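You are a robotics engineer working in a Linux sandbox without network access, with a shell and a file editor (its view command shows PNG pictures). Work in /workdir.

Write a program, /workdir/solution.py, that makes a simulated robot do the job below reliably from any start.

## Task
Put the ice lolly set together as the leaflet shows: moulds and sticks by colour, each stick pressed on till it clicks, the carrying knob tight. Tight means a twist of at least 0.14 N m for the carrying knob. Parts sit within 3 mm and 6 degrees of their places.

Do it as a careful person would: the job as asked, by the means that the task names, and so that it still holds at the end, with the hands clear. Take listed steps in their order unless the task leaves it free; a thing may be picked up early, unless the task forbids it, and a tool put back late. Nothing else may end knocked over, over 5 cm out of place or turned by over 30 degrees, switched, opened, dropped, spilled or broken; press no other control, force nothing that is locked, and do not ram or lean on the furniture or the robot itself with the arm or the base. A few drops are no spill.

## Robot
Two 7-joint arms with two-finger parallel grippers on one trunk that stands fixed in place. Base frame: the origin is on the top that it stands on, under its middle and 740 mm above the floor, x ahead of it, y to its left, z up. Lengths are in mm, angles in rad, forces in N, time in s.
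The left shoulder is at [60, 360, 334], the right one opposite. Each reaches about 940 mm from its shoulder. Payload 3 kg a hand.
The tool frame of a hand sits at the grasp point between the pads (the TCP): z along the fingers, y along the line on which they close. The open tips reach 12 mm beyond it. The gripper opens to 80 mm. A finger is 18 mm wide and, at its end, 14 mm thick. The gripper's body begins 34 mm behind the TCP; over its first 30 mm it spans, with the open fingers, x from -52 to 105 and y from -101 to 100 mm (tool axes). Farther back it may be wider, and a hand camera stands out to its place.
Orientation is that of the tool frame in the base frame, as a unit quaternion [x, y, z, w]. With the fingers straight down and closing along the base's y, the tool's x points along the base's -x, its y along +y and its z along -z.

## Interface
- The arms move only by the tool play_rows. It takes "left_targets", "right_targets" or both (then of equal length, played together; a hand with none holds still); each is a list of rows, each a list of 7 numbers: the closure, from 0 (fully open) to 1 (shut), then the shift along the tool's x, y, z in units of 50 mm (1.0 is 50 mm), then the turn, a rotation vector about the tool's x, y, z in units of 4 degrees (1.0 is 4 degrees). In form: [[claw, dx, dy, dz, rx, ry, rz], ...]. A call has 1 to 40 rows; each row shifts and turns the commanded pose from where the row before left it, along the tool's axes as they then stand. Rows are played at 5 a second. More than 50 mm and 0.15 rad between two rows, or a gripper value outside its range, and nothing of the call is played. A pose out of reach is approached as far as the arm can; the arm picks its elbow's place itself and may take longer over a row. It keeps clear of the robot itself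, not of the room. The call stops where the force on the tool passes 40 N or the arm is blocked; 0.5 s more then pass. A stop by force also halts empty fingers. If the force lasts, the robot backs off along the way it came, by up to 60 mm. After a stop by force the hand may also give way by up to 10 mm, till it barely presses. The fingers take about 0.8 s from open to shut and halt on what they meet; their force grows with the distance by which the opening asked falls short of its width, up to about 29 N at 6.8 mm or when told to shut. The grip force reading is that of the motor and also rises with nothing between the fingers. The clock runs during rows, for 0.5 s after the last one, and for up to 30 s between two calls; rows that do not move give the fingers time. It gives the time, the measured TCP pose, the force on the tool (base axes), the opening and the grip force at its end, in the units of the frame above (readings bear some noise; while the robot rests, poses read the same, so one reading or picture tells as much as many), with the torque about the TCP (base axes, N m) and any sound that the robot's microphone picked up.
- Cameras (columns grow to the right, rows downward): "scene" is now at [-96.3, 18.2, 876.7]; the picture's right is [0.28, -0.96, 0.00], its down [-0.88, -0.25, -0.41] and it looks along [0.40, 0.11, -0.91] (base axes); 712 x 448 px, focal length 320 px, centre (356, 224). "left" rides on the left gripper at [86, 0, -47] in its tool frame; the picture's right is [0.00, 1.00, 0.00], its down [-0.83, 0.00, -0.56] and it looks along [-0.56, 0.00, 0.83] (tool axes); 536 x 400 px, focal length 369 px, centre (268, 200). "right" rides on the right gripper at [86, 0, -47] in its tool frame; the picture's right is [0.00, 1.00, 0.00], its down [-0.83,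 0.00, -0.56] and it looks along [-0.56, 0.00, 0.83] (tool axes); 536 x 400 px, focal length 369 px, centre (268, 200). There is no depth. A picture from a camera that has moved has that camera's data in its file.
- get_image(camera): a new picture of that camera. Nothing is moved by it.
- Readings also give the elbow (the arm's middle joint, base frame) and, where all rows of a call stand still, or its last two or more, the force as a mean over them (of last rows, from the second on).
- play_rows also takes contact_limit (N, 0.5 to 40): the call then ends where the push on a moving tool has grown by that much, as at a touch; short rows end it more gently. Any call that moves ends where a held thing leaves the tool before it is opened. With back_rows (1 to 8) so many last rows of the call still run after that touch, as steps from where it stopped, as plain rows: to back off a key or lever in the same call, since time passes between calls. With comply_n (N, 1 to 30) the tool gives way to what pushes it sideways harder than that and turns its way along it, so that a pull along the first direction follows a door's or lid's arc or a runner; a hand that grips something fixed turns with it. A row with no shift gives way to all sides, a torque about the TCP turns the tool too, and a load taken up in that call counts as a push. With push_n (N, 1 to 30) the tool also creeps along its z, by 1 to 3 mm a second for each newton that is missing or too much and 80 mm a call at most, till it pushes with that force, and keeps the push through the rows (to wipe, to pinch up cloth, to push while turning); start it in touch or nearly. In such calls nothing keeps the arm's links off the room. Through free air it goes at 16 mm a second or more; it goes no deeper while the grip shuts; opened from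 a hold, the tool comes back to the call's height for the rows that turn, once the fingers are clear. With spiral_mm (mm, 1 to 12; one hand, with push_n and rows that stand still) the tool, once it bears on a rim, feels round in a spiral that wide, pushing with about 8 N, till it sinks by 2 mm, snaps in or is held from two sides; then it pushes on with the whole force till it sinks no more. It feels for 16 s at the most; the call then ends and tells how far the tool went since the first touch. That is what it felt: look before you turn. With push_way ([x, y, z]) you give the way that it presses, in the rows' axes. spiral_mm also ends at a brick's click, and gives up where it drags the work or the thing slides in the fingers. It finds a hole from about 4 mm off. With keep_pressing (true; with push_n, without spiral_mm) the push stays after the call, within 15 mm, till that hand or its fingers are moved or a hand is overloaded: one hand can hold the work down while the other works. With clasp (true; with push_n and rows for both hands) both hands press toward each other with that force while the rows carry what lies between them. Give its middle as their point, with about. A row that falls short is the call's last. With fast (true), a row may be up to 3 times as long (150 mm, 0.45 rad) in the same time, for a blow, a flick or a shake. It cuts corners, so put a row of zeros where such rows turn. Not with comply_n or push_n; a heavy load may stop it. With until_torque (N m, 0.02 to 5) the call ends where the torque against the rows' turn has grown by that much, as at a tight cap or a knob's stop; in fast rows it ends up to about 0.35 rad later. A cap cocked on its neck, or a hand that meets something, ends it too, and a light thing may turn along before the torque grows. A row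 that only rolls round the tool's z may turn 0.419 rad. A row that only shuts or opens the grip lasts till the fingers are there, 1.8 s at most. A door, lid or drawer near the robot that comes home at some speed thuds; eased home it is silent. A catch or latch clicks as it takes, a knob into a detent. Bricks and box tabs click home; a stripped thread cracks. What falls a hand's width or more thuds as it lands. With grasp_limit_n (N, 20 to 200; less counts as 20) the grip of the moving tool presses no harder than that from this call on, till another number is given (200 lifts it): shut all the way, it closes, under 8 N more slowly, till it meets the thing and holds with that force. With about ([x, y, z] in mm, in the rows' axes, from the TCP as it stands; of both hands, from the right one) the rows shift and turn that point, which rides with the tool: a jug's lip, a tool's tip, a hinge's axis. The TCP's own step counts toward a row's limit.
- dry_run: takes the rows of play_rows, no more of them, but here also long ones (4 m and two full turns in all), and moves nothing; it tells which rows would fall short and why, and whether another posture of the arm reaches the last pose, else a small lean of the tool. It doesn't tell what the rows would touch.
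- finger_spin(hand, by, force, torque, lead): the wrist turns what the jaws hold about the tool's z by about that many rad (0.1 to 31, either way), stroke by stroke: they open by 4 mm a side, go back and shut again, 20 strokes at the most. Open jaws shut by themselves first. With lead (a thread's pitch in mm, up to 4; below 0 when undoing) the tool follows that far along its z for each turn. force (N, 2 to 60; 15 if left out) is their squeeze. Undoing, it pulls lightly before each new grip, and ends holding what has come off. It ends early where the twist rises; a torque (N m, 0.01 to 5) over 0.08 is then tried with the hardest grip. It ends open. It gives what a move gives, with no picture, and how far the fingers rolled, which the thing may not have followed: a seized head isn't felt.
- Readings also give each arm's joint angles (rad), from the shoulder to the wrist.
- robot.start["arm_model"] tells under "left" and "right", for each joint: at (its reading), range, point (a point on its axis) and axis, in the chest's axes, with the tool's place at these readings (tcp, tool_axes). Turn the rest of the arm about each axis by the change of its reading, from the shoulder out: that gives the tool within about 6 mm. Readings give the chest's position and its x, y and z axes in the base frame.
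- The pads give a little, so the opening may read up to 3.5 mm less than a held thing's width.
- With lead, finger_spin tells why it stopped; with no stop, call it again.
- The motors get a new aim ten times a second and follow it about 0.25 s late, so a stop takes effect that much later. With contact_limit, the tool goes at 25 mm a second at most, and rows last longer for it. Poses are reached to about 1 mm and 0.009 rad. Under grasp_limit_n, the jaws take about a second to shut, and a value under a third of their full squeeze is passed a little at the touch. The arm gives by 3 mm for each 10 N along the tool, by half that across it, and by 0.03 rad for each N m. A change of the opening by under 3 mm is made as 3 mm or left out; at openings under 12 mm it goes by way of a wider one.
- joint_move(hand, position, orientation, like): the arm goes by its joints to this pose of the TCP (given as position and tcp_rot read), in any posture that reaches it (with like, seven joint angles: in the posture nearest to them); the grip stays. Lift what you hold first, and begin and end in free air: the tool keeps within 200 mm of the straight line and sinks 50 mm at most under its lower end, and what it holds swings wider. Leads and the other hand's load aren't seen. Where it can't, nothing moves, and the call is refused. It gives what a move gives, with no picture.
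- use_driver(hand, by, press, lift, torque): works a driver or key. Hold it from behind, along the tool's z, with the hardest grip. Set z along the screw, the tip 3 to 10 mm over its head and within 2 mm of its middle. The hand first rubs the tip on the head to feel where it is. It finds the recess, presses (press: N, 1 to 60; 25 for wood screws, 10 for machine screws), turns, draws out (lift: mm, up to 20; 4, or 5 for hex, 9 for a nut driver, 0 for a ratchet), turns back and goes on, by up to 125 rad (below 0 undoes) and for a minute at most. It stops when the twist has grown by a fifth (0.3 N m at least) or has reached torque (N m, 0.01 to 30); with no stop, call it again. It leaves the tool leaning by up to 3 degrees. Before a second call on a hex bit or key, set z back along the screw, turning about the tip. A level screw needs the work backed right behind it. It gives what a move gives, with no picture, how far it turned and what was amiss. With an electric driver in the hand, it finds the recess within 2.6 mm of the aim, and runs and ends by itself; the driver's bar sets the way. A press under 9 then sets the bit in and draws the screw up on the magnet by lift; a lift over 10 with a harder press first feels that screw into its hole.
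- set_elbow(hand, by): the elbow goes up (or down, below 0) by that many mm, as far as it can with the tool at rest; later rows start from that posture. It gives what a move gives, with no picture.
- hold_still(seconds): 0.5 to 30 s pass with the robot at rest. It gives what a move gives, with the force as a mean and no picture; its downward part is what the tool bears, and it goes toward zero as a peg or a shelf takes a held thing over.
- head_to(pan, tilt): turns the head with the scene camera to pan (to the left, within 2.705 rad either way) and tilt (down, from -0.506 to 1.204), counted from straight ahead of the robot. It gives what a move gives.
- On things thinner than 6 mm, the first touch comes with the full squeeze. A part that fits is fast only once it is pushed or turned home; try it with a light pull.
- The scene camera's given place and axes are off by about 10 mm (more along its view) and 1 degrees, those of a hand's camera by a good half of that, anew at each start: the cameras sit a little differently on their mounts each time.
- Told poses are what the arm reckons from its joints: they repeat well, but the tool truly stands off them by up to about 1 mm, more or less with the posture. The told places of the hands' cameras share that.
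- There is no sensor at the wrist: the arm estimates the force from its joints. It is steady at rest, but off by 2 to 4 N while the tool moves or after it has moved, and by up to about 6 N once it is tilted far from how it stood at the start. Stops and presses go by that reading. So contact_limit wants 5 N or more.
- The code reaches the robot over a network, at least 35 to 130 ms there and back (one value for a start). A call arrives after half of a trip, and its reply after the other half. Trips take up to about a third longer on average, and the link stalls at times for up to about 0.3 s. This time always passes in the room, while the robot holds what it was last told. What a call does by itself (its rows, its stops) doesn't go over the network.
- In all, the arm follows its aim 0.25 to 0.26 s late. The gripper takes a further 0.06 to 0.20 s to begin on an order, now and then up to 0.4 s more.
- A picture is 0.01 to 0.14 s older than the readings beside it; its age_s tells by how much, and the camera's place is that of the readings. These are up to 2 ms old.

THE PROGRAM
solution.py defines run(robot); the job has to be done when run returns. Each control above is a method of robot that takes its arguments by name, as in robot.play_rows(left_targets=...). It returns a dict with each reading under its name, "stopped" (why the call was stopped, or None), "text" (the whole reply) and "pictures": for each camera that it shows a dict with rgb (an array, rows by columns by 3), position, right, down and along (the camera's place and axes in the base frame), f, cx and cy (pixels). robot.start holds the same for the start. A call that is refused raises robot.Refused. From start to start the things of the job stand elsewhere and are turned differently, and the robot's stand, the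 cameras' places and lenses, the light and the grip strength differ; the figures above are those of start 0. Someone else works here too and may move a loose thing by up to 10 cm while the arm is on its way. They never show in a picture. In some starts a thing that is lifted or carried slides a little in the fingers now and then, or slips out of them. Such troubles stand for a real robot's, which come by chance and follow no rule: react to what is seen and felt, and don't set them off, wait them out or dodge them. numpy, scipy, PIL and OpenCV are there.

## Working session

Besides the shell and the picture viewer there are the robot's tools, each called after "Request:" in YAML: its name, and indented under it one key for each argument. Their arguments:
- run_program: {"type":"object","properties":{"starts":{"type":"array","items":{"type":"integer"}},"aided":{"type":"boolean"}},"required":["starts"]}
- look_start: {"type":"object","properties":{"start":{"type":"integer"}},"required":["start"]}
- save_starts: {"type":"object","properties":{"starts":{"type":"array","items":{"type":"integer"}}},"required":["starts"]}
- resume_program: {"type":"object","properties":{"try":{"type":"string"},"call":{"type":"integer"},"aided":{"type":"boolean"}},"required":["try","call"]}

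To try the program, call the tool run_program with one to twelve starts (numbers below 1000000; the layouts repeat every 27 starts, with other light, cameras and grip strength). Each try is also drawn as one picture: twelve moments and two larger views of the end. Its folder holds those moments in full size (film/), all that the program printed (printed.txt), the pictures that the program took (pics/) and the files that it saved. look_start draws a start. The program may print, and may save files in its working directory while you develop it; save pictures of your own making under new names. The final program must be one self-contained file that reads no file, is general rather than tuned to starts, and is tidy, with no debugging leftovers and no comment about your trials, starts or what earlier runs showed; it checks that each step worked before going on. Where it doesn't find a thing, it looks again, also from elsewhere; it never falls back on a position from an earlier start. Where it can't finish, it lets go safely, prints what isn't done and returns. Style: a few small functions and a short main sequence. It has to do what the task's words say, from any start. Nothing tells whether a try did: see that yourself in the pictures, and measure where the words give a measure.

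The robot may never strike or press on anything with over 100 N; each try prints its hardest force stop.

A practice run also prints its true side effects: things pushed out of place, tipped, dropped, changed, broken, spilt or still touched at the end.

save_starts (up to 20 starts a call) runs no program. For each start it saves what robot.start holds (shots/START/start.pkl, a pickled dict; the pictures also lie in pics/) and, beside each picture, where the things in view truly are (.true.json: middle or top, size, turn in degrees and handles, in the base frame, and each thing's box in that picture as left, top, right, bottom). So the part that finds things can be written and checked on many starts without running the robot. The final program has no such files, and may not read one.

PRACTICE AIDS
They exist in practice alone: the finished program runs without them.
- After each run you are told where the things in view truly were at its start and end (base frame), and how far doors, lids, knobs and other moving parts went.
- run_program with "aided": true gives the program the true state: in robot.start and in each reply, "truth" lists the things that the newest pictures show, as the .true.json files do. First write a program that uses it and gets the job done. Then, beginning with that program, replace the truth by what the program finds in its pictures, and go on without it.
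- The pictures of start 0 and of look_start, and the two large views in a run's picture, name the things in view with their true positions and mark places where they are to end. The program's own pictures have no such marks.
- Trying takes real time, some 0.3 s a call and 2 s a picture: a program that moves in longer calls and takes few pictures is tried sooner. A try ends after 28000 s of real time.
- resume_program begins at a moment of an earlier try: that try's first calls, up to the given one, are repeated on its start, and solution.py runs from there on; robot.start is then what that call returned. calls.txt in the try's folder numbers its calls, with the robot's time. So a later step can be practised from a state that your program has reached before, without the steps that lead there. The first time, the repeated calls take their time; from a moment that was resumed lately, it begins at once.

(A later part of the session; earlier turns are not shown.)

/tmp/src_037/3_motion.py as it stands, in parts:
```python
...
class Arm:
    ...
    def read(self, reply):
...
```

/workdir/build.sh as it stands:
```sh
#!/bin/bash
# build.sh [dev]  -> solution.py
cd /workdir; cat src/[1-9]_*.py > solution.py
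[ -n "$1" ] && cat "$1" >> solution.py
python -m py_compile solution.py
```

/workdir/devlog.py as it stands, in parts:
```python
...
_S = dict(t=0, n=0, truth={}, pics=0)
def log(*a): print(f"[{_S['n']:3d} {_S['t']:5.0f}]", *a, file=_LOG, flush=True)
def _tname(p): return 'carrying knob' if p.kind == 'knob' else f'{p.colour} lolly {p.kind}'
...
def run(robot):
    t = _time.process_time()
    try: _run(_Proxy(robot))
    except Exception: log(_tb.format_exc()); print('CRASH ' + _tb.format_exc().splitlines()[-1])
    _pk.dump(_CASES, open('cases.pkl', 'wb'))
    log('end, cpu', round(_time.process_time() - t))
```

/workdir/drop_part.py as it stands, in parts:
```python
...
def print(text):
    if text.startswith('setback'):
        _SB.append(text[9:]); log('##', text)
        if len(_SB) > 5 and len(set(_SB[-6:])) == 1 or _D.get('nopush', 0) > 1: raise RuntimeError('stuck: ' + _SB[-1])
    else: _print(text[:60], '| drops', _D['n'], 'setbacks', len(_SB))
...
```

```bash
cd /workdir; python - <<'E'
s=open('devlog.py').read()
s=s.replace("def log(*a): print(f","import builtins as _bi\ndef log(*a): _bi.print(f")
s=s.replace("print('CRASH '","_bi.print('CRASH '")
open('devlog.py','w').write(s)
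E
cat devlog.py drop_part.py > devdrop.py; ./build.sh devdrop.py; cat src/5_job.py
```

```text
# ---------------------------------------------------------------- planning how to hold a part

# Heights above a part's foot at which it is held: to be put in, to be handed over, or only to be laid elsewhere.
UPPER_GRIP = {"mould": 66, "stick": 64, "knob": 75}
LOWER_GRIPS = {"mould": (16, 8), "stick": (17, 10, 23), "knob": (32, 22, 12, 42)}
SPARE_GRIPS = {"mould": (8, 16, 39, 60, 72), "stick": (6, 17, 44, 60, 72), "knob": (6, 22, 48, 70, 80)}
ROLLS = joint(2, np.radians(np.arange(0, 360, 10)))


@dataclass
class Grasp:
    """How to take a part: at which height, pitched by how much against its axis, how far toward the fingertips
    and with which opening; and, once it is planned, by which arm and from where."""
    cost: float
    height: float
    pitch: float
    depth: float
    opening: float
    arm: Arm = None
    hover: Goal = None

    def pose(self, part):
        """The tool's position and axes for the part as it now lies."""
        axes = frame(-part.axis, self.hover.axes @ turn(EY, -self.pitch) @ EX) @ turn(EY, self.pitch)
        return part.at(self.height) - self.depth * axes[:, 2], axes

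    def in_hand(self, part):
        """The part in the tool's frame, held this way."""
        axis = turn(EY, -self.pitch) @ -UP
        return replace(part, foot=self.depth * UP - self.height * axis, axis=axis)


def width_at(kind, height):
    return 2 * max(radius for low, high, radius in DRUMS[kind] if low <= height <= high)


def grip_height(held):
    return held.polar(np.zeros(3))[0]


def ways_to_hold(part, choices):
    """Grasps for these (cost, height, pitch) that keep the hand off the rest of the part, the cheapest first."""
    ways = [Grasp(cost + shallow + snug, height, pitch, depth, width_at(part.kind, height) + spare)
            for (cost, height, pitch), (depth, shallow), (spare, snug)
            in product(choices, {0: 0, 4: 1, 7: 1.75, 10: 14}.items(), {18: 0.3, 10: 0.6, 6: 12}.items())]
    return (way for way in sorted(ways, key=lambda way: way.cost)
            if room(hand_balls(way.opening), way.in_hand(part)) > 0.5)


def approaches(arm, positions, axes, backs, opening, things, rivals, worth=np.inf):
    """Goals from which the tool can go straight, by `-backs`, to those of these poses that are free."""
    hands = [carried(hand_balls(opening), positions + share * backs, axes) for share in (0, 0.15, 0.3, 0.6, 1)]
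    rooms = np.min([clearance(hand, things) for hand in hands], 0)
    costs = 4 / np.maximum(rooms, 0.1) + 1 + axes[:, 2, 2]
    for i in np.flatnonzero((rooms > 1) & (costs < worth)):
        apart = min(separation(hands[0][i], rivals), separation(hands[-1][i], rivals))
        there = arm.best_posture(positions[i], axes[i], things, rivals) if apart > 1 else None
        above = arm.follow(there.posture, positions[i] + backs[i], axes[i]) if there else None
        if above is None:
            continue
        links_apart = separation(forward(arm.side, above)[2][4:], rivals)
        if links_apart > 20:
            crowding = 12 / apart + max(40 - links_apart, 0) / 4
            effort = max(there.cost, strain(above)) + 0.15 * abs(above - arm.posture).max()
            yield Goal(costs[i] + crowding + effort, positions[i] + backs[i], axes[i], above)


def cheapest(options):
    return min(options, key=lambda option: option.cost, default=None)


def plan_grasp(arm, part, way, rivals, worth=np.inf):
    """The easiest free Grasp of a part by this arm in this way, or None."""
    axes = frame(-part.axis) @ ROLLS @ turn(EY, way.pitch)
    axes = axes[(axes[:, 2, 2] < -0.5) | (part.foot[2] > 150)]
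    hover = len(axes) and cheapest(approaches(
        arm, part.at(way.height) - way.depth * axes[:, :, 2], axes, -HOVER * axes[:, :, 2], way.opening,
        arm.table.things(but=part.key), rivals, worth - way.cost))
    return replace(way, cost=way.cost + hover.cost, arm=arm, hover=hover) if hover else None


def plan_placing(arm, held):
    """The easiest Goal above the part's seat from which this arm can lower it in, or None."""
    if grip_height(held) < 56 or held.axis[0] > 0.6:
        return None  # the fingers would be in the way, or the camera would see the part only end on
    seat, axes = arm.table.stand.seat(*held.key), ROLLS @ frame(held.axis).T
    return cheapest(approaches(
        arm, seat.foot - axes @ held.foot, axes, np.tile(UP * (150 - seat.foot[2]), (len(axes), 1)),
        width_at(held.kind, UPPER_GRIP[held.kind]) + 14, arm.table.things(but=held.key), arm.rivals(PARKED)))


def choose_grasp(arms, part, choices):
    """The best Grasp: one to put the part in from, else to hand it over, else just to lay it down elsewhere; or None."""
    best, placings = None, {}
    for way, arm in ((way, arm) for way in ways_to_hold(part, choices) for arm in arms):
        if best and best.cost < way.cost + 1.5:
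            break
        grasp = plan_grasp(arm, part, way, arm.rivals(PARKED), best.cost if best else np.inf)
        if grasp:
            grasp.cost += 2 * arm.table.misses[part.key, arm.side, way.height, way.pitch]
        if grasp and way.height == UPPER_GRIP[part.kind]:
            if (arm, way.pitch) not in placings:
                placings[arm, way.pitch] = plan_placing(arm, way.in_hand(part))
            placing = placings[arm, way.pitch]
            grasp.cost += placing.cost if placing else 14
        best = cheapest(filter(None, (best, grasp)))
    return best


def any_way(kind):
    """All (cost, height, pitch) to pick a part up by."""
    choices = []
    for pitch in range(-135, 136, 15):
        hides_foot = (pitch > 0) * (3 if kind == "stick" else 1)
        choices.append((abs(pitch) / 12 + hides_foot, UPPER_GRIP[kind], pitch))
    for (rank, height), pitch in product(enumerate(LOWER_GRIPS[kind]), np.arange(-180, -44, 7.5)):
        bars_other_hand = not -166 < pitch < -50 - height / 2
        choices.append((6 + rank / 3 + abs(pitch + 100) / 60 + 12 * bars_other_hand, height, pitch))
    return choices + [(22, height, pitch) for height, pitch in product(SPARE_GRIPS[kind], range(-180, 180, 15))]


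def plan_meeting(giver):
    """Where the giver holds the part out, as a Goal, and the Grasp with which the other hand takes it; or None."""
    taker, held, things = giver.other, giver.held, giver.table.things()
    if grip_height(held) > max(LOWER_GRIPS[held.kind]) + 9:
        return None
    side, upper = (1 if taker.side == "left" else -1), UPPER_GRIP[held.kind]
    offers = []
    for x, rise, bearing, roll in product((330, 400), (20, 45, 70), (60, 90, 120), ROLLS[::3]):
        axes = turn(UP, side * bearing) @ turn(EY, 90 - rise) @ roll @ frame(held.axis).T
        position = np.array([x, 0, 390]) - axes @ held.at(upper)
        if axes[2, 2] < 0.1 and clearance(carried(giver.tool_balls(), position, axes), things) > 30:
            goal = giver.best_posture(position, axes, things, giver.rivals(PARKED))
            offers += [replace(goal, cost=goal.cost + abs(rise - 50) / 40)] if goal else []
    meetings = []
    for offer in sorted(offers, key=lambda goal: goal.cost)[:12]:
        rivals = np.vstack([TRUNK, forward(giver.side, offer.posture)[2],
                            carried(hand_balls(giver.gap)[len(finger_balls(0)):], offer.position, offer.axes)])
        way = Grasp(offer.cost, upper, 0, 0, width_at(held.kind, upper) + 18)
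        grasp = plan_grasp(taker, held.moved(offer.axes, offer.position), way, rivals)
        meetings += [(offer, grasp)] if grasp else []
    return min(meetings, key=lambda meeting: meeting[1].cost, default=None)


def hand_room(opening, positions, axes, things):
    """The room that a hand has at each of these poses, from the things and from the robot's trunk."""
    hands = carried(hand_balls(opening), positions, axes)
    return np.minimum(clearance(hands, things), separation(hands, TRUNK))


def ways_out(part, table):
    """(bearing, shift) by which a part can slide unhindered; first those to where a hand has most room over it."""
    things, balls, ways = table.things(but=part.key), part_balls(part) + [0, 0, 2, 0], []
    for bearing, length in product(range(0, 360, 15), (35, 70, 110)):
        shift = turn(UP, bearing) @ EX * length
        path = carried(balls, np.linspace(shift / 4, shift, 8), np.eye(3))
        if table.is_well_on(part.middle + shift) and clearance(path, things).min() > -2:
            rooms = hand_room(60, part.middle + shift + 14 * UP, ROLLS[::3] @ DOWN, things)
            ways.append((length / 25 - rooms.clip(max=12).mean() + 4 * table.misses[part.key, bearing], bearing, shift))
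    return [way[1:] for way in sorted(ways, key=lambda way: way[0])]


def plan_push(arms, part, shift, random):
    """An arm, and a Goal from which its shut fingers can go down behind a part and push it so far; or None."""
    things, fingers, count = arms[0].table.things(but=part.key), finger_balls(SHUT), 900
    headings, bearings = random.uniform(0, 2 * np.pi, (2, count))
    axes = joint(2, bearings) @ joint(1, random.uniform(0, 0.9, count)) @ joint(2, headings) @ DOWN
    starts = part.at(random.uniform(6, 72, (count, 1))) + UP * random.uniform(0, 8, (count, 1)) - 10 * axes[:, :, 2]
    touches = room(carried(fingers, starts, axes), part) < -4
    starts, axes = starts[touches], axes[touches]
    for _ in range(20):  # back out, till the fingers would only graze the part
        starts -= 3 * np.outer(room(carried(fingers, starts, axes), part) < -4, unit(shift))
    for share in (0, 1, 0.3, 0.6):
        free = hand_room(SHUT, starts + share * shift, axes, things) > 1
        starts, axes = starts[free], axes[free]
    for arm in arms:
        goals = approaches(arm, starts, axes, -HOVER * axes[:, :, 2], SHUT, things, arm.rivals(PARKED))
        for goal in sorted(goals, key=lambda goal: goal.cost):
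            if arm.follow(goal.posture, goal.position + HOVER * goal.axes[:, 2] + shift, goal.axes) is not None:
                return arm, goal
    return None


# ---------------------------------------------------------------- the steps of the job

# For each kind, the height of its foot where it meets the rim of its seat, where it comes to rest unforced,
# and below which it is surely in.
RIM_HEIGHT = {"mould": 35, "stick": 87.5, "knob": 64}
REST_HEIGHT = {"mould": 12.3, "stick": 49, "knob": 58}
SUNK_HEIGHT = {"mould": 18.5, "stick": 53, "knob": 61}
TIGHT = 0.14  # N m
ATTEMPTS = 16


def is_started(part, table):
    """Whether a part stands in its own seat, though perhaps not all the way down."""
    off = part.foot - table.stand.seat(*part.key).foot
    return norm(off[:2]) < 4 and off[2] < 12 and angle(part.axis, UP) < 8


def close_on(grasp, part):
    """From the hover, put the fingers round the part and shut them."""
    arm = grasp.arm
    position, axes = grasp.pose(part)
    arm.line(position - 35 * axes[:, 2], axes)
    arm.feel(position, axes)
    if abs(arm.grip(SHUT) - width_at(part.kind, grasp.height)) > 4.5:
        arm.grip(grasp.opening)
        raise Setback(f"the fingers missed the {part.name}")
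    arm.hold(part)
    axis = unit(arm.held.axis * [1, 0, 1])
    arm.held = replace(part, foot=arm.held.at(grasp.height) * [1, 0, 1] - grasp.height * axis, axis=axis)
    arm.tries = 0


def push_out(arms, table, part):
    """Push a part that is hemmed in toward open table, if there is a way."""
    for bearing, shift in ways_out(part, table):
        push = plan_push(arms, part, shift, table.random)
        if push:
            arm, goal = push
            table.misses[part.key, bearing] += 1
            arm.other.park()
            arm.grip(SHUT)
            arm.travel(goal)
            arm.feel(goal.position + HOVER * goal.axes[:, 2], goal.axes)
            arm.feel(arm.position + shift, goal.axes)
            return arm.line(arm.position - HOVER * goal.axes[:, 2])


def take(arms, table, key, choices):
    """Grip a loose part; returns the arm that has it."""
    in_doubt = angle(table.loose[key].axis, UP) > 8 or any(miss[0] == key for miss in table.misses)
    if in_doubt:
        inspect(arms, table, key)
    part = table.loose[key]
    grasp = choose_grasp(arms, part, choices)
    if not grasp:
        if not is_started(part, table):
            push_out(arms, table, part)
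        raise Setback(f"neither hand could get at the {part.name} where it lay")
    arm, spread = grasp.arm, (1.5, 1.5, 0.5, 2, 2, 2) if in_doubt else (2, 2, 1.2, 3, 3, 3)
    try:
        arm.other.park()
        arm.grip(grasp.opening)
        arm.travel(grasp.hover)
        close_on(grasp, see_again(table, key, [arm.look()], spread))
    except Setback:
        table.misses[key, arm.side, grasp.height, grasp.pitch] += 1
        raise
    del table.loose[key]
    return arm


def hand_over(giver, offer, grasp):
    """Pass the part to the other hand, which takes it by its upper end; returns that arm."""
    taker = grasp.arm
    taker.park()
    giver.travel(offer)
    taker.grip(grasp.opening)
    taker.travel(grasp.hover)
    views = [taker.look(), giver.look(past_load=False)]
    score, part = match(giver.load(), views, [], (2, 2, 2, 5, 5, 5), (36, 12, 3))
    if score < 0.25:
        raise Setback(f"the {part.name} is not as it should be in the {giver.side} hand")
    close_on(grasp, part)
    giver.let_go(giver.gap + 22)
    giver.park()
    return taker


def set_down(arm, table):
    """Lay the held part on the roomiest spot of the table that the arm can get at."""
    things, balls, axes = table.things(), arm.tool_balls(), ROLLS @ DOWN
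    spots = np.array(list(product(range(270, 451, 30), range(-480, 481, 30), [0.0])))
    spots = spots[table.is_well_on(spots)]
    rooms = np.min([thing.distance(spots + 10 * UP) for thing in things], 0)
    arm.other.park()
    for spot in spots[np.argsort(norm(spots - arm.position) / 20 - np.minimum(rooms, 110))[:40]]:
        spot = np.tile(spot + UP * ((balls[:, 2] + balls[:, 3]).max() + 2), (len(axes), 1))
        goal = cheapest(approaches(arm, spot, axes, -HOVER * axes[:, :, 2], arm.gap + 20, things, arm.rivals()))
        if goal:
            arm.travel(goal)
            arm.line(spot[0] + 15 * UP)
            arm.line(spot[0] - 2 * UP, step=3, contact_limit=8)
            return arm.let_go(arm.gap + 20)
    raise Setback(f"there is no room to lay the {arm.held.name} down")


def aim(arm, table, height, stand_checked=False):
    """Look at the held part and the stand, and bring the part's foot over its seat at this height."""
    view = arm.look(past_load=False)
    part = see_held(arm, view)
    try:
        stand = see_stand(table, [view], [part])
    except Setback:
        stand = table.stand
        if not stand_checked and len(view.outline(stand, [part])[0]) > 120:
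            raise
    upright = Rotation.from_rotvec(np.cross(part.axis, UP)).as_matrix() @ arm.measured[1]
    arm.feel(stand.socket(part.colour) + UP * height - upright @ arm.held.foot, upright)


def press(arm, force, rows=8, **options):
    """Push the held part straight down; tells whether it has got well past the rim of its seat."""
    arm.play([np.zeros(6)] * rows, push_n=force, push_way=(-UP @ arm.axes).tolist(), **options)
    return arm.load().foot[2] < SUNK_HEIGHT[arm.held.kind]


def put_in(arm, table, goal):
    """Carry the held part to its seat and lower it in, feeling for the seat if it catches on the rim."""
    kind = arm.held.kind
    arm.other.park()
    arm.travel(goal)
    aim(arm, table, RIM_HEIGHT[kind] + 14)
    aim(arm, table, RIM_HEIGHT[kind] + 5, stand_checked=True)
    arm.line(arm.position - UP * (RIM_HEIGHT[kind] + 3 - REST_HEIGHT[kind]), step=5, contact_limit=9)
    if not press(arm, 8) and not press(arm, 9, spiral_mm=3):
        raise Setback(f"the {arm.held.name} did not go in")


def click_on(arm, table):
    """Press the held stick on, harder and harder, till it clicks."""
    for force in (14, 20, 26):
        if arm.held.key not in table.done_up:
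            press(arm, force)


def wrist_twist(arm):
    return arm.read(arm.robot.hold_still(seconds=0.6))[arm.side + "_wrist_torque"][2]


def last_turn(arm):
    """Turn the knob on in small steps, bearing down so that the stand stays put; returns the twist that it took."""
    position, axes, opening = arm.position, arm.axes, arm.gap
    arm.opening = opening
    arm.line(position, axes @ turn(UP, -20))
    arm.grip(SHUT)
    arm.play([np.zeros(6)] * 6, push_n=10, keep_pressing=True)
    slack = wrist_twist(arm)
    for _ in range(16):
        arm.play([[0, 0, 0, 0, 0, 0.75]] * 2, push_n=10, keep_pressing=True)
        wound = wrist_twist(arm)
        if wound - slack > 3 * TIGHT:
            break
    arm.grip(opening)
    released = wrist_twist(arm)
    arm.line(position, axes)
    return wound - max(slack, released)


def tighten(arm, table):
    """Screw the gripped knob down until it is measured to be tight, with room for the wrist's error."""
    key, arm.held = arm.held.key, None
    for _ in range(7):
        reply = arm.read(arm.robot.finger_spin(hand=arm.side, by=14, force=15, torque=0.12, lead=1.25))
        arm.position, arm.axes = arm.measured
        if reply["stopped"] and last_turn(arm) > 2 * TIGHT:
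            return table.done_up.add(key)


def check_seat(table, key, views):
    """Count a part as fitted if the pictures show it home in its seat, and as loose if it stands higher."""
    table.stand = replace(table.stand, fitted=tuple(other for other in table.fitted if other != key))
    seat = see_stand(table, views, [table.stand.seat(*key)]).seat(*key)
    score, part = match(seat, views, table.things(), (0.4, 0.4, 5, 0.8, 0.8, 0), (24, 9, 3))
    if score < 0.28:
        table.done_up.discard(key)
        raise Setback(f"the {part.name} is not in its place")
    proud = (part.foot - seat.foot)[2]
    if proud < 6.5 and key in table.done_up or proud < 3.8 and part.kind == "mould":
        table.stand = replace(table.stand, fitted=table.fitted + (key,))
    else:
        table.done_up.discard(key)
        table.loose[key] = part


def start_part(arms, table, key):
    """Fetch a part, unless it is in a hand already, and put it in its seat; returns the arm that holds it."""
    arm = next((arm for arm in arms if arm.held), None)
    if not arm:
        arm = take(arms, table, key, any_way(key[0]))
        arm.line(arm.position + UP * 110)
    arm.tries += 1
    meeting = arm.tries < 3 and plan_meeting(arm)
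    if meeting:
        arm = hand_over(arm, *meeting)
    goal = arm.tries < 3 and plan_placing(arm, arm.held)
    if not goal:
        set_down(arm, table)
        raise Setback(f"the {table.stand.seat(*key).name} was laid down to be taken anew")
    put_in(arm, table, goal)
    return arm


def advance(arms, table, key):
    """Take one part a stage further: from where it lies into its seat, or from there home."""
    if key not in table.loose and not any(arm.held for arm in arms):
        raise Setback(f"the {table.stand.seat(*key).name} is nowhere to be seen")
    kind, started = key[0], key in table.loose and is_started(table.loose[key], table)
    if not started:
        arm = start_part(arms, table, key)
    else:
        pitches = (0,) if kind == "knob" else (0, 15, -15, 30, -30)
        arm = take(arms, table, key, [(abs(pitch) / 12, UPPER_GRIP[kind], pitch) for pitch in pitches])
    if kind == "stick":
        click_on(arm, table)
    if started and kind == "knob":
        tighten(arm, table)
    elif started:
        press(arm, 20)
        table.done_up.add(key)
    arm.let_go(width_at(kind, UPPER_GRIP[kind]) + 14)
    check_seat(table, key, [arm.look()])


def stand_back(arms):
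    """Bring hands that are down among the things, or at each other, into free air."""
    for arm in sorted(arms, key=lambda arm: bool(arm.held)):
        if not arm.held and (arm.position[2] < 150 or norm(arm.position - arm.other.position) < 100):
            arm.let_go(min(arm.gap + 12, OPEN))
        elif arm.position[2] < 220:
            arm.line(arm.position + UP * 110)


def assemble(arms, table):
    """Do whatever is left of the job, in the leaflet's order, and look the finished set over."""
    stand_back(arms)
    survey(arms, table)
    for key in STEPS:
        for _ in range(4):
            if key not in table.fitted:
                advance(arms, table, key)
        if key not in table.fitted:
            raise Setback(f"the {table.stand.seat(*key).name} will not go home")
    arm = min(arms, key=lambda arm: arm.position[2])
    views = look_around(arm, table.stand.foot + UP * 90, 230, 3)
    for key in STEPS[6:]:
        check_seat(table, key, views)
    if table.loose:
        raise Setback("not all parts are home")


def clear_away(arms, table):
    """Lay down what is still held and take both hands out of the way."""
    stand_back(arms)
    for arm in arms:
        if arm.held:
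            set_down(arm, table)
    for arm in sorted(arms, key=lambda arm: arm.position[2]):
        arm.park()


def attempt(step, arms, table):
    """Run a step; tells whether it went through, and prints why if it did not."""
    try:
        step(arms, table)
    except (Setback, arms[0].robot.Refused) as setback:
        print(f"setback: {setback}")
        return False
    return True


def run(robot):
    table = Table()
    arms = left, right = Arm(robot, "left", table), Arm(robot, "right", table)
    left.other, right.other = right, left
    done = any(attempt(assemble, arms, table) for _ in range(ATTEMPTS))
    any(attempt(clear_away, arms, table) for _ in range(3))
    left_over = [" ".join(key[::-1]) for key in STEPS if key not in table.fitted]
    print("the set is put together" if done else f"not done: {', '.join(left_over) or 'the last look-over'}")
```

```bash
cd /workdir; cat src/3_motion.py src/4_table.py
```

```text
# ---------------------------------------------------------------- moving an arm

PARKED = np.array([0.3, -0.7, 0, 1.6, 0, 1.7, 0])
READY = np.array([0.35, -0.35, 0, 2.1, 0, 1.39, 0])
OPEN, SHUT = 80.0, 0.0
HOVER = 90


class Setback(Exception):
    """A step did not work out; looking again and starting it anew may help."""


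class NoWay(Setback):
    """An arm cannot get to a goal."""


@dataclass(eq=False)
class Goal:
    """A tool pose, the posture to take it in, and what that costs."""
    cost: float
    position: np.ndarray
    axes: np.ndarray
    posture: np.ndarray


class Arm:
    """One arm: its commanded pose, what it holds, and the moves that it can make."""

    def __init__(self, robot, side, table):
        self.robot, self.side, self.table = robot, side, table
        self.other = None
        self.held, self.tries = None, 0
        self.opening = OPEN
        self.camera = Camera()
        self.read(robot.start)
        self.position, self.axes = self.measured

    def read(self, reply):
        self.measured = (np.array(reply[self.side + "_position"], float),
                         Rotation.from_quat(reply[self.side + "_tcp_rot"]).as_matrix())
        self.posture = np.array(reply[self.side + "_joint angles"], float)
        self.force = np.array(reply[self.side + "_force"], float)
        self.gap = reply[self.side + "_finger_gap"]
        if self.held and any(sound in str(reply.get("heard")) for sound in ("snap", "click")):
            self.table.done_up.add(self.held.key)
        if self.held and ("left the tool" in (reply["stopped"] or "") or self.gap < 1.5):
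            lost, self.held = self.held, None
            self.position, self.axes = self.measured
            raise Setback(f"the {lost.name} slipped out of the fingers")
        return reply

    def play(self, rows, **options):
        """Play rows of (shift in mm, turn in degrees), given in the tool's axes."""
        claw = 1 - self.opening / OPEN
        rows = [[claw, *(np.array(row[:3]) / 50).tolist(), *(np.array(row[3:]) / 4).tolist()] for row in rows]
        reply = self.read(self.robot.play_rows(**{self.side + "_targets": rows}, **options))
        if reply["stopped"] or "push_n" in options or norm(self.position - self.measured[0]) > 5:
            self.position, self.axes = self.measured
        return reply

    def line(self, position, axes=None, step=25, **options):
        """Move the tool along a straight line; only a touch that is asked for may stop it."""
        axes = self.axes if axes is None else axes
        shift = position - self.position
        spin = np.degrees(Rotation.from_matrix(self.axes.T @ axes).as_rotvec())
        count = int(np.clip(np.ceil(max(norm(shift) / step, norm(spin) / 6)), 1, 40))
        rows = [[*(shift @ self.axes @ turn(spin, i / count) / count), *(spin / count)] for i in range(count)]
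        self.position, self.axes = position, axes
        stopped = self.play(rows, **options)["stopped"]
        if stopped and ("contact_limit" not in options or "blocked" in stopped):
            raise Setback(f"the {self.side} arm was stopped: {stopped}")

    def feel(self, position, axes):
        """Move along a straight line slowly, and give up at a touch."""
        self.line(position, axes, step=6, contact_limit=11)
        if norm(self.position - position) > 4:
            raise Setback(f"the {self.side} hand met something on its way")

    def grip(self, opening):
        self.opening = opening
        self.play([np.zeros(6)])
        return self.gap

    def let_go(self, opening):
        """Open the fingers and draw back along them."""
        self.held = None
        self.grip(opening)
        self.line(self.position - HOVER * self.axes[:, 2])

    def tool_balls(self, gap=None):
        balls = hand_balls(self.gap if gap is None else gap)
        return np.vstack([balls, part_balls(self.held)]) if self.held else balls

    def body(self, posture=None):
        """Balls that cover the whole arm, with what it holds."""
        position, axes, links = forward(self.side, self.posture if posture is None else posture)
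        return np.concatenate([links, carried(self.tool_balls(), position, axes)], -2)

    def rivals(self, posture=None):
        """Balls that cover the rest of the robot, with the other arm as it stands or in this posture."""
        body = self.other.body(posture)
        return np.vstack([TRUNK, body[:14], body[14::3]])

    def best_posture(self, position, axes, things, rivals):
        """The easiest posture for a tool pose in which the links stay clear, as a Goal, or None."""
        found = postures(self.side, position, axes)
        costs = strain(found)
        order = np.argsort(costs)[:25]
        if not len(order):
            return None
        links = forward(self.side, found[order])[2]
        free = clearance(links, things) > 20
        free &= separation(links[:, 4:], rivals) > 20
        best = order[free.argmax()]
        return Goal(costs[best], position, axes, found[best]) if free.any() else None

    def follow(self, posture, position, axes):
        """The posture that a short straight move from `posture` would end in, or None."""
        found = postures(self.side, position, axes, 240)
        change = abs(found - posture) @ np.array([0.4, 1, 0.4, 1, 1, 1, 0.6])
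        costs = strain(found) + 3 * change + np.where(change > 1.6, np.inf, 0)
        return found[costs.argmin()] if np.isfinite(costs).any() else None

    def raised(self, posture):
        """Postures like this one with the tool higher up."""
        position, axes, _ = forward(self.side, posture)
        inward = unit((SHOULDER[self.side] - position) * [1, 1, 0])
        shifts = 90 * UP, 70 * EX + 40 * UP, 70 * inward + 90 * UP, 70 * EX + 170 * UP, 170 * UP - 80 * inward
        found = (self.follow(posture, position + shift, axes) for shift in shifts)
        return [posture for posture in found if posture is not None]

    def rooms(self, path, things, rivals):
        """For each posture, the arm's room from the things, from the rest of the robot and from its own shoulder."""
        balls = self.body(path)
        return np.array([clearance(balls[:, 4:], things), separation(balls[:, 4::2], rivals) - 10,
                         separation(balls[:, 14::2], balls[0, :2])])

    def leg_is_free(self, start, end, things, rivals):
        """Whether the joints can go straight from one posture to another."""
        path = np.linspace(start, end, 6 + int(abs(end - start).max() * 14))
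        position = forward(self.side, path)[0]
        if (position[:, 2].min() < position[[0, -1], 2].min() - 40
                or norm(position - np.linspace(position[0], position[-1], len(path))).max() > 180):
            return False
        rooms = self.rooms(path, things, rivals)
        return all(rooms.min(1) >= np.minimum(25, rooms[:, [0, -1]].min(1) - 2))

    def stops(self, goal):
        """Postures to go by on the way to a goal: likely ones first, then ever more random ones."""
        likely = self.raised(goal) + self.raised(self.posture) + [READY, PARKED]
        yield from likely
        random = np.random.default_rng(0)
        for scatter in np.linspace(0.15, 0.7, 400):
            one, other = random.choice(likely + [self.posture, goal], 2)
            stop = one + (other - one) * random.random() ** 3 + scatter * random.normal(size=7)
            yield np.clip(stop, LOW + 0.1, HIGH - 0.1)

    def routes(self, goal):
        """Free chains of postures that lead to the goal, grown from both ends."""
        things, rivals = self.table.things(), self.rivals()
        trees = [[self.posture]], [[goal]]

        def link(tree, stop):
            near = tree[:1] + sorted(tree[1:], key=lambda chain: abs(chain[-1] - stop).max())[:3]
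            return next((chain + [stop] for chain in near if self.leg_is_free(chain[-1], stop, things, rivals)), None)

        if link(trees[0], goal):
            yield [goal]
        for stop in self.stops(goal):
            if self.rooms(stop[None], things, rivals).min() > 25:
                links = [link(tree, stop) for tree in trees]
                for tree, chain in zip(trees, links):
                    tree += [chain] if chain else []
                if all(links):
                    yield links[0][1:] + links[1][-2::-1]

    def joint_move(self, position, axes, posture):
        reply = self.robot.joint_move(hand=self.side, position=position.tolist(), like=posture.tolist(),
                                      orientation=Rotation.from_matrix(axes).as_quat().tolist())
        self.position, self.axes = position, axes
        if self.read(reply)["stopped"]:
            self.position, self.axes = self.measured
            raise Setback(f"the {self.side} arm was stopped: {reply['stopped']}")

    def swing(self, position, axes, posture):
        """One leg of a route: straight if it is a mere short shift, else by the joints.

        The joints go in short stages, as over a long one the robot may choose a way of its own, or none.
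        """
        change, distance = abs(posture - self.posture).max(), norm(position - self.position)
        if change < 0.8 and distance < 200 and abs(axes - self.axes).max() < 0.05:
            return self.line(position, axes)
        stages = 1 + int(max(change / 0.8, distance / 150 if self.held else 0))
        for stage in np.linspace(self.posture, posture, stages + 1)[1:-1]:
            self.joint_move(*forward(self.side, stage)[:2], stage)
        self.joint_move(position, axes, posture)

    def travel(self, goal):
        """Go through free air to a Goal."""
        for _ in range(3):
            before = self.posture
            for chain, _ in zip(self.routes(goal.posture), range(14)):
                try:
                    for posture in chain[:-1]:
                        self.swing(*forward(self.side, posture)[:2], posture)
                    return self.swing(goal.position, goal.axes, goal.posture)
                except self.robot.Refused:
                    if self.posture is not before:
                        break
            if self.posture is before:
                break
        raise NoWay(f"the {self.side} arm found no way")

    def park(self):
        if abs(self.posture - PARKED).max() > 0.3:
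            self.travel(Goal(0, *forward(self.side, PARKED)[:2], PARKED))

    def look(self, past_load=True):
        """A new picture from this hand's camera, with the fingers and what they hold masked out."""
        cover = [carried(finger_balls(arm.gap), *arm.measured) for arm in (self, self.other)]
        cover += [part_balls(self.load())] if self.held and past_load else []
        return View(self.robot.get_image(camera=self.side)["pictures"][self.side], self.camera, np.vstack(cover))

    def load(self):
        """What the hand holds, in the base frame."""
        return self.held.moved(self.measured[1], self.measured[0])

    def hold(self, part):
        self.held = part.moved(self.measured[1].T, -self.measured[0] @ self.measured[1])

    def viewpoints(self, target, distance, leans=(0, 15, 30, -15), yaws=range(0, 360, 30)):
        """Goals from which the camera sees the target from this far, the easiest first."""
        things, balls, rivals = self.table.things(), self.tool_balls(), self.rivals()
        standoff = CAMERA + distance * unit(np.array([-0.47, 0, 0.88]))
        goals = []
        for lean, yaw in product(leans, yaws):
            axes = turn(UP, yaw) @ DOWN @ turn(EY, lean)
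            position = target - axes @ standoff
            hand = carried(balls, position, axes)
            if clearance(hand, things) > 25 and separation(hand, rivals) > 45:
                goal = self.best_posture(position, axes, things, rivals)
                if goal:
                    goals.append(replace(goal, cost=goal.cost + abs(lean - 10) / 40))
        return sorted(goals, key=lambda goal: goal.cost)


# ---------------------------------------------------------------- finding things

STEPS = [(kind, colour) for kind in ("mould", "stick")
         for colour in ("blue", "green", "purple", "yellow", "white", "red")] + [("knob", "grey")]
# Spots (x, y) that the left hand's camera looks at from high up, with the hand's yaw and lean; mirrored for the right.
OVERVIEW = ((330, 280, 0, 30), (340, 260, -90, 5), (330, 40, -40, 30))
WIDER_OVERVIEW = ((220, 120, -30, 20), (380, 470, 20, 30), (430, 230, -45, 10), (200, 480, 60, 10))


class Table:
    """What is known of the things on the table."""

    def __init__(self):
        self.stand = self.leaflet = self.counter = None
        self.holders = []
        self.loose = {}
        self.done_up = set()
        self.misses = Counter()
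        self.random = np.random.default_rng(0)

    def things(self, but=None):
        fixed = [piece for thing in (self.stand, self.leaflet, self.counter) if thing for piece in thing.pieces()]
        return fixed + self.holders + [part for key, part in self.loose.items() if key != but]

    def is_well_on(self, points):
        """Whether points are well away from the table's edges; the leaflet marks its middle."""
        return (abs(points[..., 1] - self.leaflet.foot[1]) < 460) & (points[..., 0] > 100)

    @property
    def fitted(self):
        return self.stand.fitted if self.stand else ()


def overview(arm, spots):
    arm.other.park()
    if not arm.held:
        arm.grip(OPEN)
    sign, views = (1 if arm.side == "left" else -1), []
    for x, y, yaw, lean in spots:
        for goal in arm.viewpoints(np.array([x, sign * y, 0.0]), 480, (lean,), (sign * yaw,)):
            arm.travel(goal)
            views.append(arm.look())
    return views


def look_around(arm, target, distance, count):
    """Pictures of a spot from several sides."""
    arm.other.park()
    goals, views = arm.viewpoints(target, distance), []
    while goals and len(views) < count:
        def cost(goal):
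            sight = target - goal.position - goal.axes @ CAMERA
            alike = sum(np.exp(-(angle(sight, target - view.eye) / 30) ** 2) for view in views)
            return goal.cost + 0.2 * abs(goal.posture - arm.posture).max() + 6 * alike
        goal = min(goals, key=cost)
        goals.remove(goal)
        try:
            arm.travel(goal)
        except NoWay:
            goals = goals[::2]
            continue
        views.append(arm.look())
    if not views:
        raise Setback(f"the {arm.side} hand found no place to look from")
    return views


def find_block(kind, volume, around):
    yaws = range(-30, 31, 5) if kind == "leaflet" else range(-90, 90, 6)
    fits = []
    for colours, guess in islice(volume.search([Block(kind, np.zeros(3), yaw) for yaw in yaws]), 5):
        block, edges = refine(guess, volume.views, (6, 6, 0, 0, 0, 3), around, reaches=(12, 4))
        fits.append((colours * edges, block))
    score, block = max(fits, key=lambda fit: fit[0])
    if score < 0.1:
        raise Setback(f"the {kind} is not to be seen")
    return block


def find_leaflet(table, volume):
    """The leaflet stands at the table's far edge, so all that is behind it is out of bounds."""
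    table.leaflet = find_block("leaflet", volume, [])
    table.counter = table.counter or Block("counter", table.leaflet.foot + EX * (115 + BLOCKS["counter"][0] / 2))


def find_stand(volume, fitted):
    score, stand = next(volume.search([Stand(np.zeros(3), yaw, fitted) for yaw in range(0, 360, 8)]))
    if score < 0.3:
        raise Setback("the stand is not to be seen")
    return stand


def calibrate(arm, table, views):
    """Find how the hand's camera truly sits, from pictures of the stand; returns all the pictures."""
    volume = Volume(views, 8)
    find_leaflet(table, volume)
    table.stand = find_stand(volume, table.fitted)
    views = views + look_around(arm, table.stand.foot + UP * 35, 210, 3)
    table.stand, edges = refine(table.stand, views, (6, 6, 0, 0, 0, 4), [table.leaflet],
                                camera_spread=(5, 5, 5, 0.6, 0.6, 0.6), reaches=(36, 14, 7, 3, 3))
    if edges < 0.5:
        arm.camera = Camera()
        raise Setback(f"the {arm.side} camera does not show the stand clearly")
    arm.camera.calibrated = True
    return views


def with_pin(holder, moulds):
    """The mould holder and its pin for the knob, which is on the side away from the moulds."""
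    pins = [Round("pin", "wood", holder.foot + turn(UP, holder.yaw + yaw) @ EX * 75) for yaw in range(0, 360, 90)]
    return [holder, max(pins, key=lambda pin: sum(norm(pin.foot - mould.foot) for mould in moulds))]


def take_stock(arms, table, views, least):
    """Find everything that is on the table in these pictures; returns the parts that score less than `least`."""
    volume = Volume(views, 8)
    find_leaflet(table, volume)
    table.stand = refine(find_stand(volume, table.fitted), views, (5, 5, 0, 0, 0, 4), [table.leaflet],
                         reaches=(20, 7, 3))[0]
    holders = [find_block(kind, volume, table.stand.pieces()) for kind in ("mould holder", "stick holder")]
    known, table.holders, table.loose = table.holders, holders, {}
    wanted = [key for key in STEPS if key not in table.fitted + tuple(arm.held.key for arm in arms if arm.held)]
    found = find_parts(wanted, views, table.things(), least)
    for key in wanted[:1]:
        seated = match(table.stand.seat(*key), views, table.things(), (2, 2, 6, 5, 5, 0))
        if seated[0] > max(found.get(key, [0])[0], 0.33):
            found[key] = seated
    table.loose = {key: part for key, (_, part) in found.items()}
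    moulds = [part for part in table.loose.values() if part.kind == "mould"]
    table.holders += known[2:] or with_pin(holders[0], moulds)[1:]
    return [key for key in wanted if key not in table.loose]


def survey(arms, table):
    """Look over the whole table with both hands, and from further places if a part is missing."""
    if not table.leaflet:
        for arm in arms:
            arm.line(np.append(arm.position[:2], 470), step=40)
    views = []
    for arm in arms:
        seen = overview(arm, OVERVIEW)
        views += seen if arm.camera.calibrated else calibrate(arm, table, seen)
    if take_stock(arms, table, views, 0.3):
        views += look_around(arms[-1], table.stand.foot + UP * 60, 230, 2)
        views += [view for arm in arms[::-1] for view in overview(arm, WIDER_OVERVIEW)]
        take_stock(arms, table, views, 0.15)


def grounded(part):
    """A part that lies just about on the table or on a holder, put exactly there."""
    tilt = angle(part.axis, UP)
    error = min((part.foot[2] + lowest(part.kind, tilt) - floor for floor in FLOORS), key=abs)
    return replace(part, foot=part.foot - UP * error) if tilt > 45 and abs(error) < 3.5 else part


def see_again(table, key, views, spread):
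    """Bring a loose part's place up to date; it has to be about where it was."""
    known, around = table.loose[key], table.things(but=key)
    score, part = match(known, views, around, spread, (24, 9, 3))
    shift = (part.middle - known.middle) * [1, 1, 0]
    if norm(shift) > 5:
        score, part = match(known.moved(np.eye(3), shift), views, around, spread, (24, 9, 3))
    if angle(part.axis, UP) < 5:
        upright = replace(part, foot=part.middle - UP * norm(part.middle - part.foot), axis=UP)
        plumb_score, upright = match(upright, views, around, (*spread[:3], 0, 0, 0), (9, 3))
        score, part = (plumb_score, upright) if plumb_score > score - 0.04 else (score, part)
    if score < 0.28:
        raise Setback(f"the {part.name} is not where it was")
    table.loose[key] = grounded(part)
    return table.loose[key]


def inspect(arms, table, key):
    """Look at a loose part from two sides, and search all about there for how it lies."""
    known, around = table.loose[key], table.things(but=key)
    arm = min(arms, key=lambda arm: abs(norm((known.middle - SHOULDER[arm.side])[:2]) - 520))
    views = look_around(arm, known.middle, 200, 2)
    fits = [match(known, views, around, (3, 3, 3, 6, 6, 6), (24, 9, 3))]
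    if fits[0][0] < 0.5:
        fits.append(find_part(*key, Volume(views, 4, table.leaflet), around, known.middle))
    table.loose[key] = max(fits, key=lambda fit: fit[0])[1]
    see_again(table, key, views, (3, 3, 3, 6, 6, 6))


def see_stand(table, views, around=()):
    """Bring the stand's place up to date; it has to be about where it was."""
    stand, edges = refine(table.stand, views, (3, 3, 0.5, 0, 0, 2), around, reaches=(24, 8, 3))
    if edges < 0.38:
        raise Setback("the stand is not where it was")
    table.stand = replace(stand, foot=stand.foot * [1, 1, 0])
    return stand


def see_held(arm, view):
    """Bring the held part's place in the hand up to date; it may have slid, but that takes good evidence."""
    (score, part), (slid_score, slid) = (
        match(arm.load(), [view], arm.table.things(), spread, reaches, arm.measured[1])
        for spread, reaches in (((1, 0.4, 0.4, 0.7, 1.5, 0.7), (12, 7, 3)), ((4, 0.6, 5, 1, 8, 1), (40, 12, 3))))
    if slid_score > score + 0.06 + min(angle(part.axis, slid.axis) / 120, 0.1):
        score, part = slid_score, slid
    if score < 0.15:
        raise Setback(f"the {part.name} is not as it should be in the hand")
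    arm.hold(part)
    return part
```

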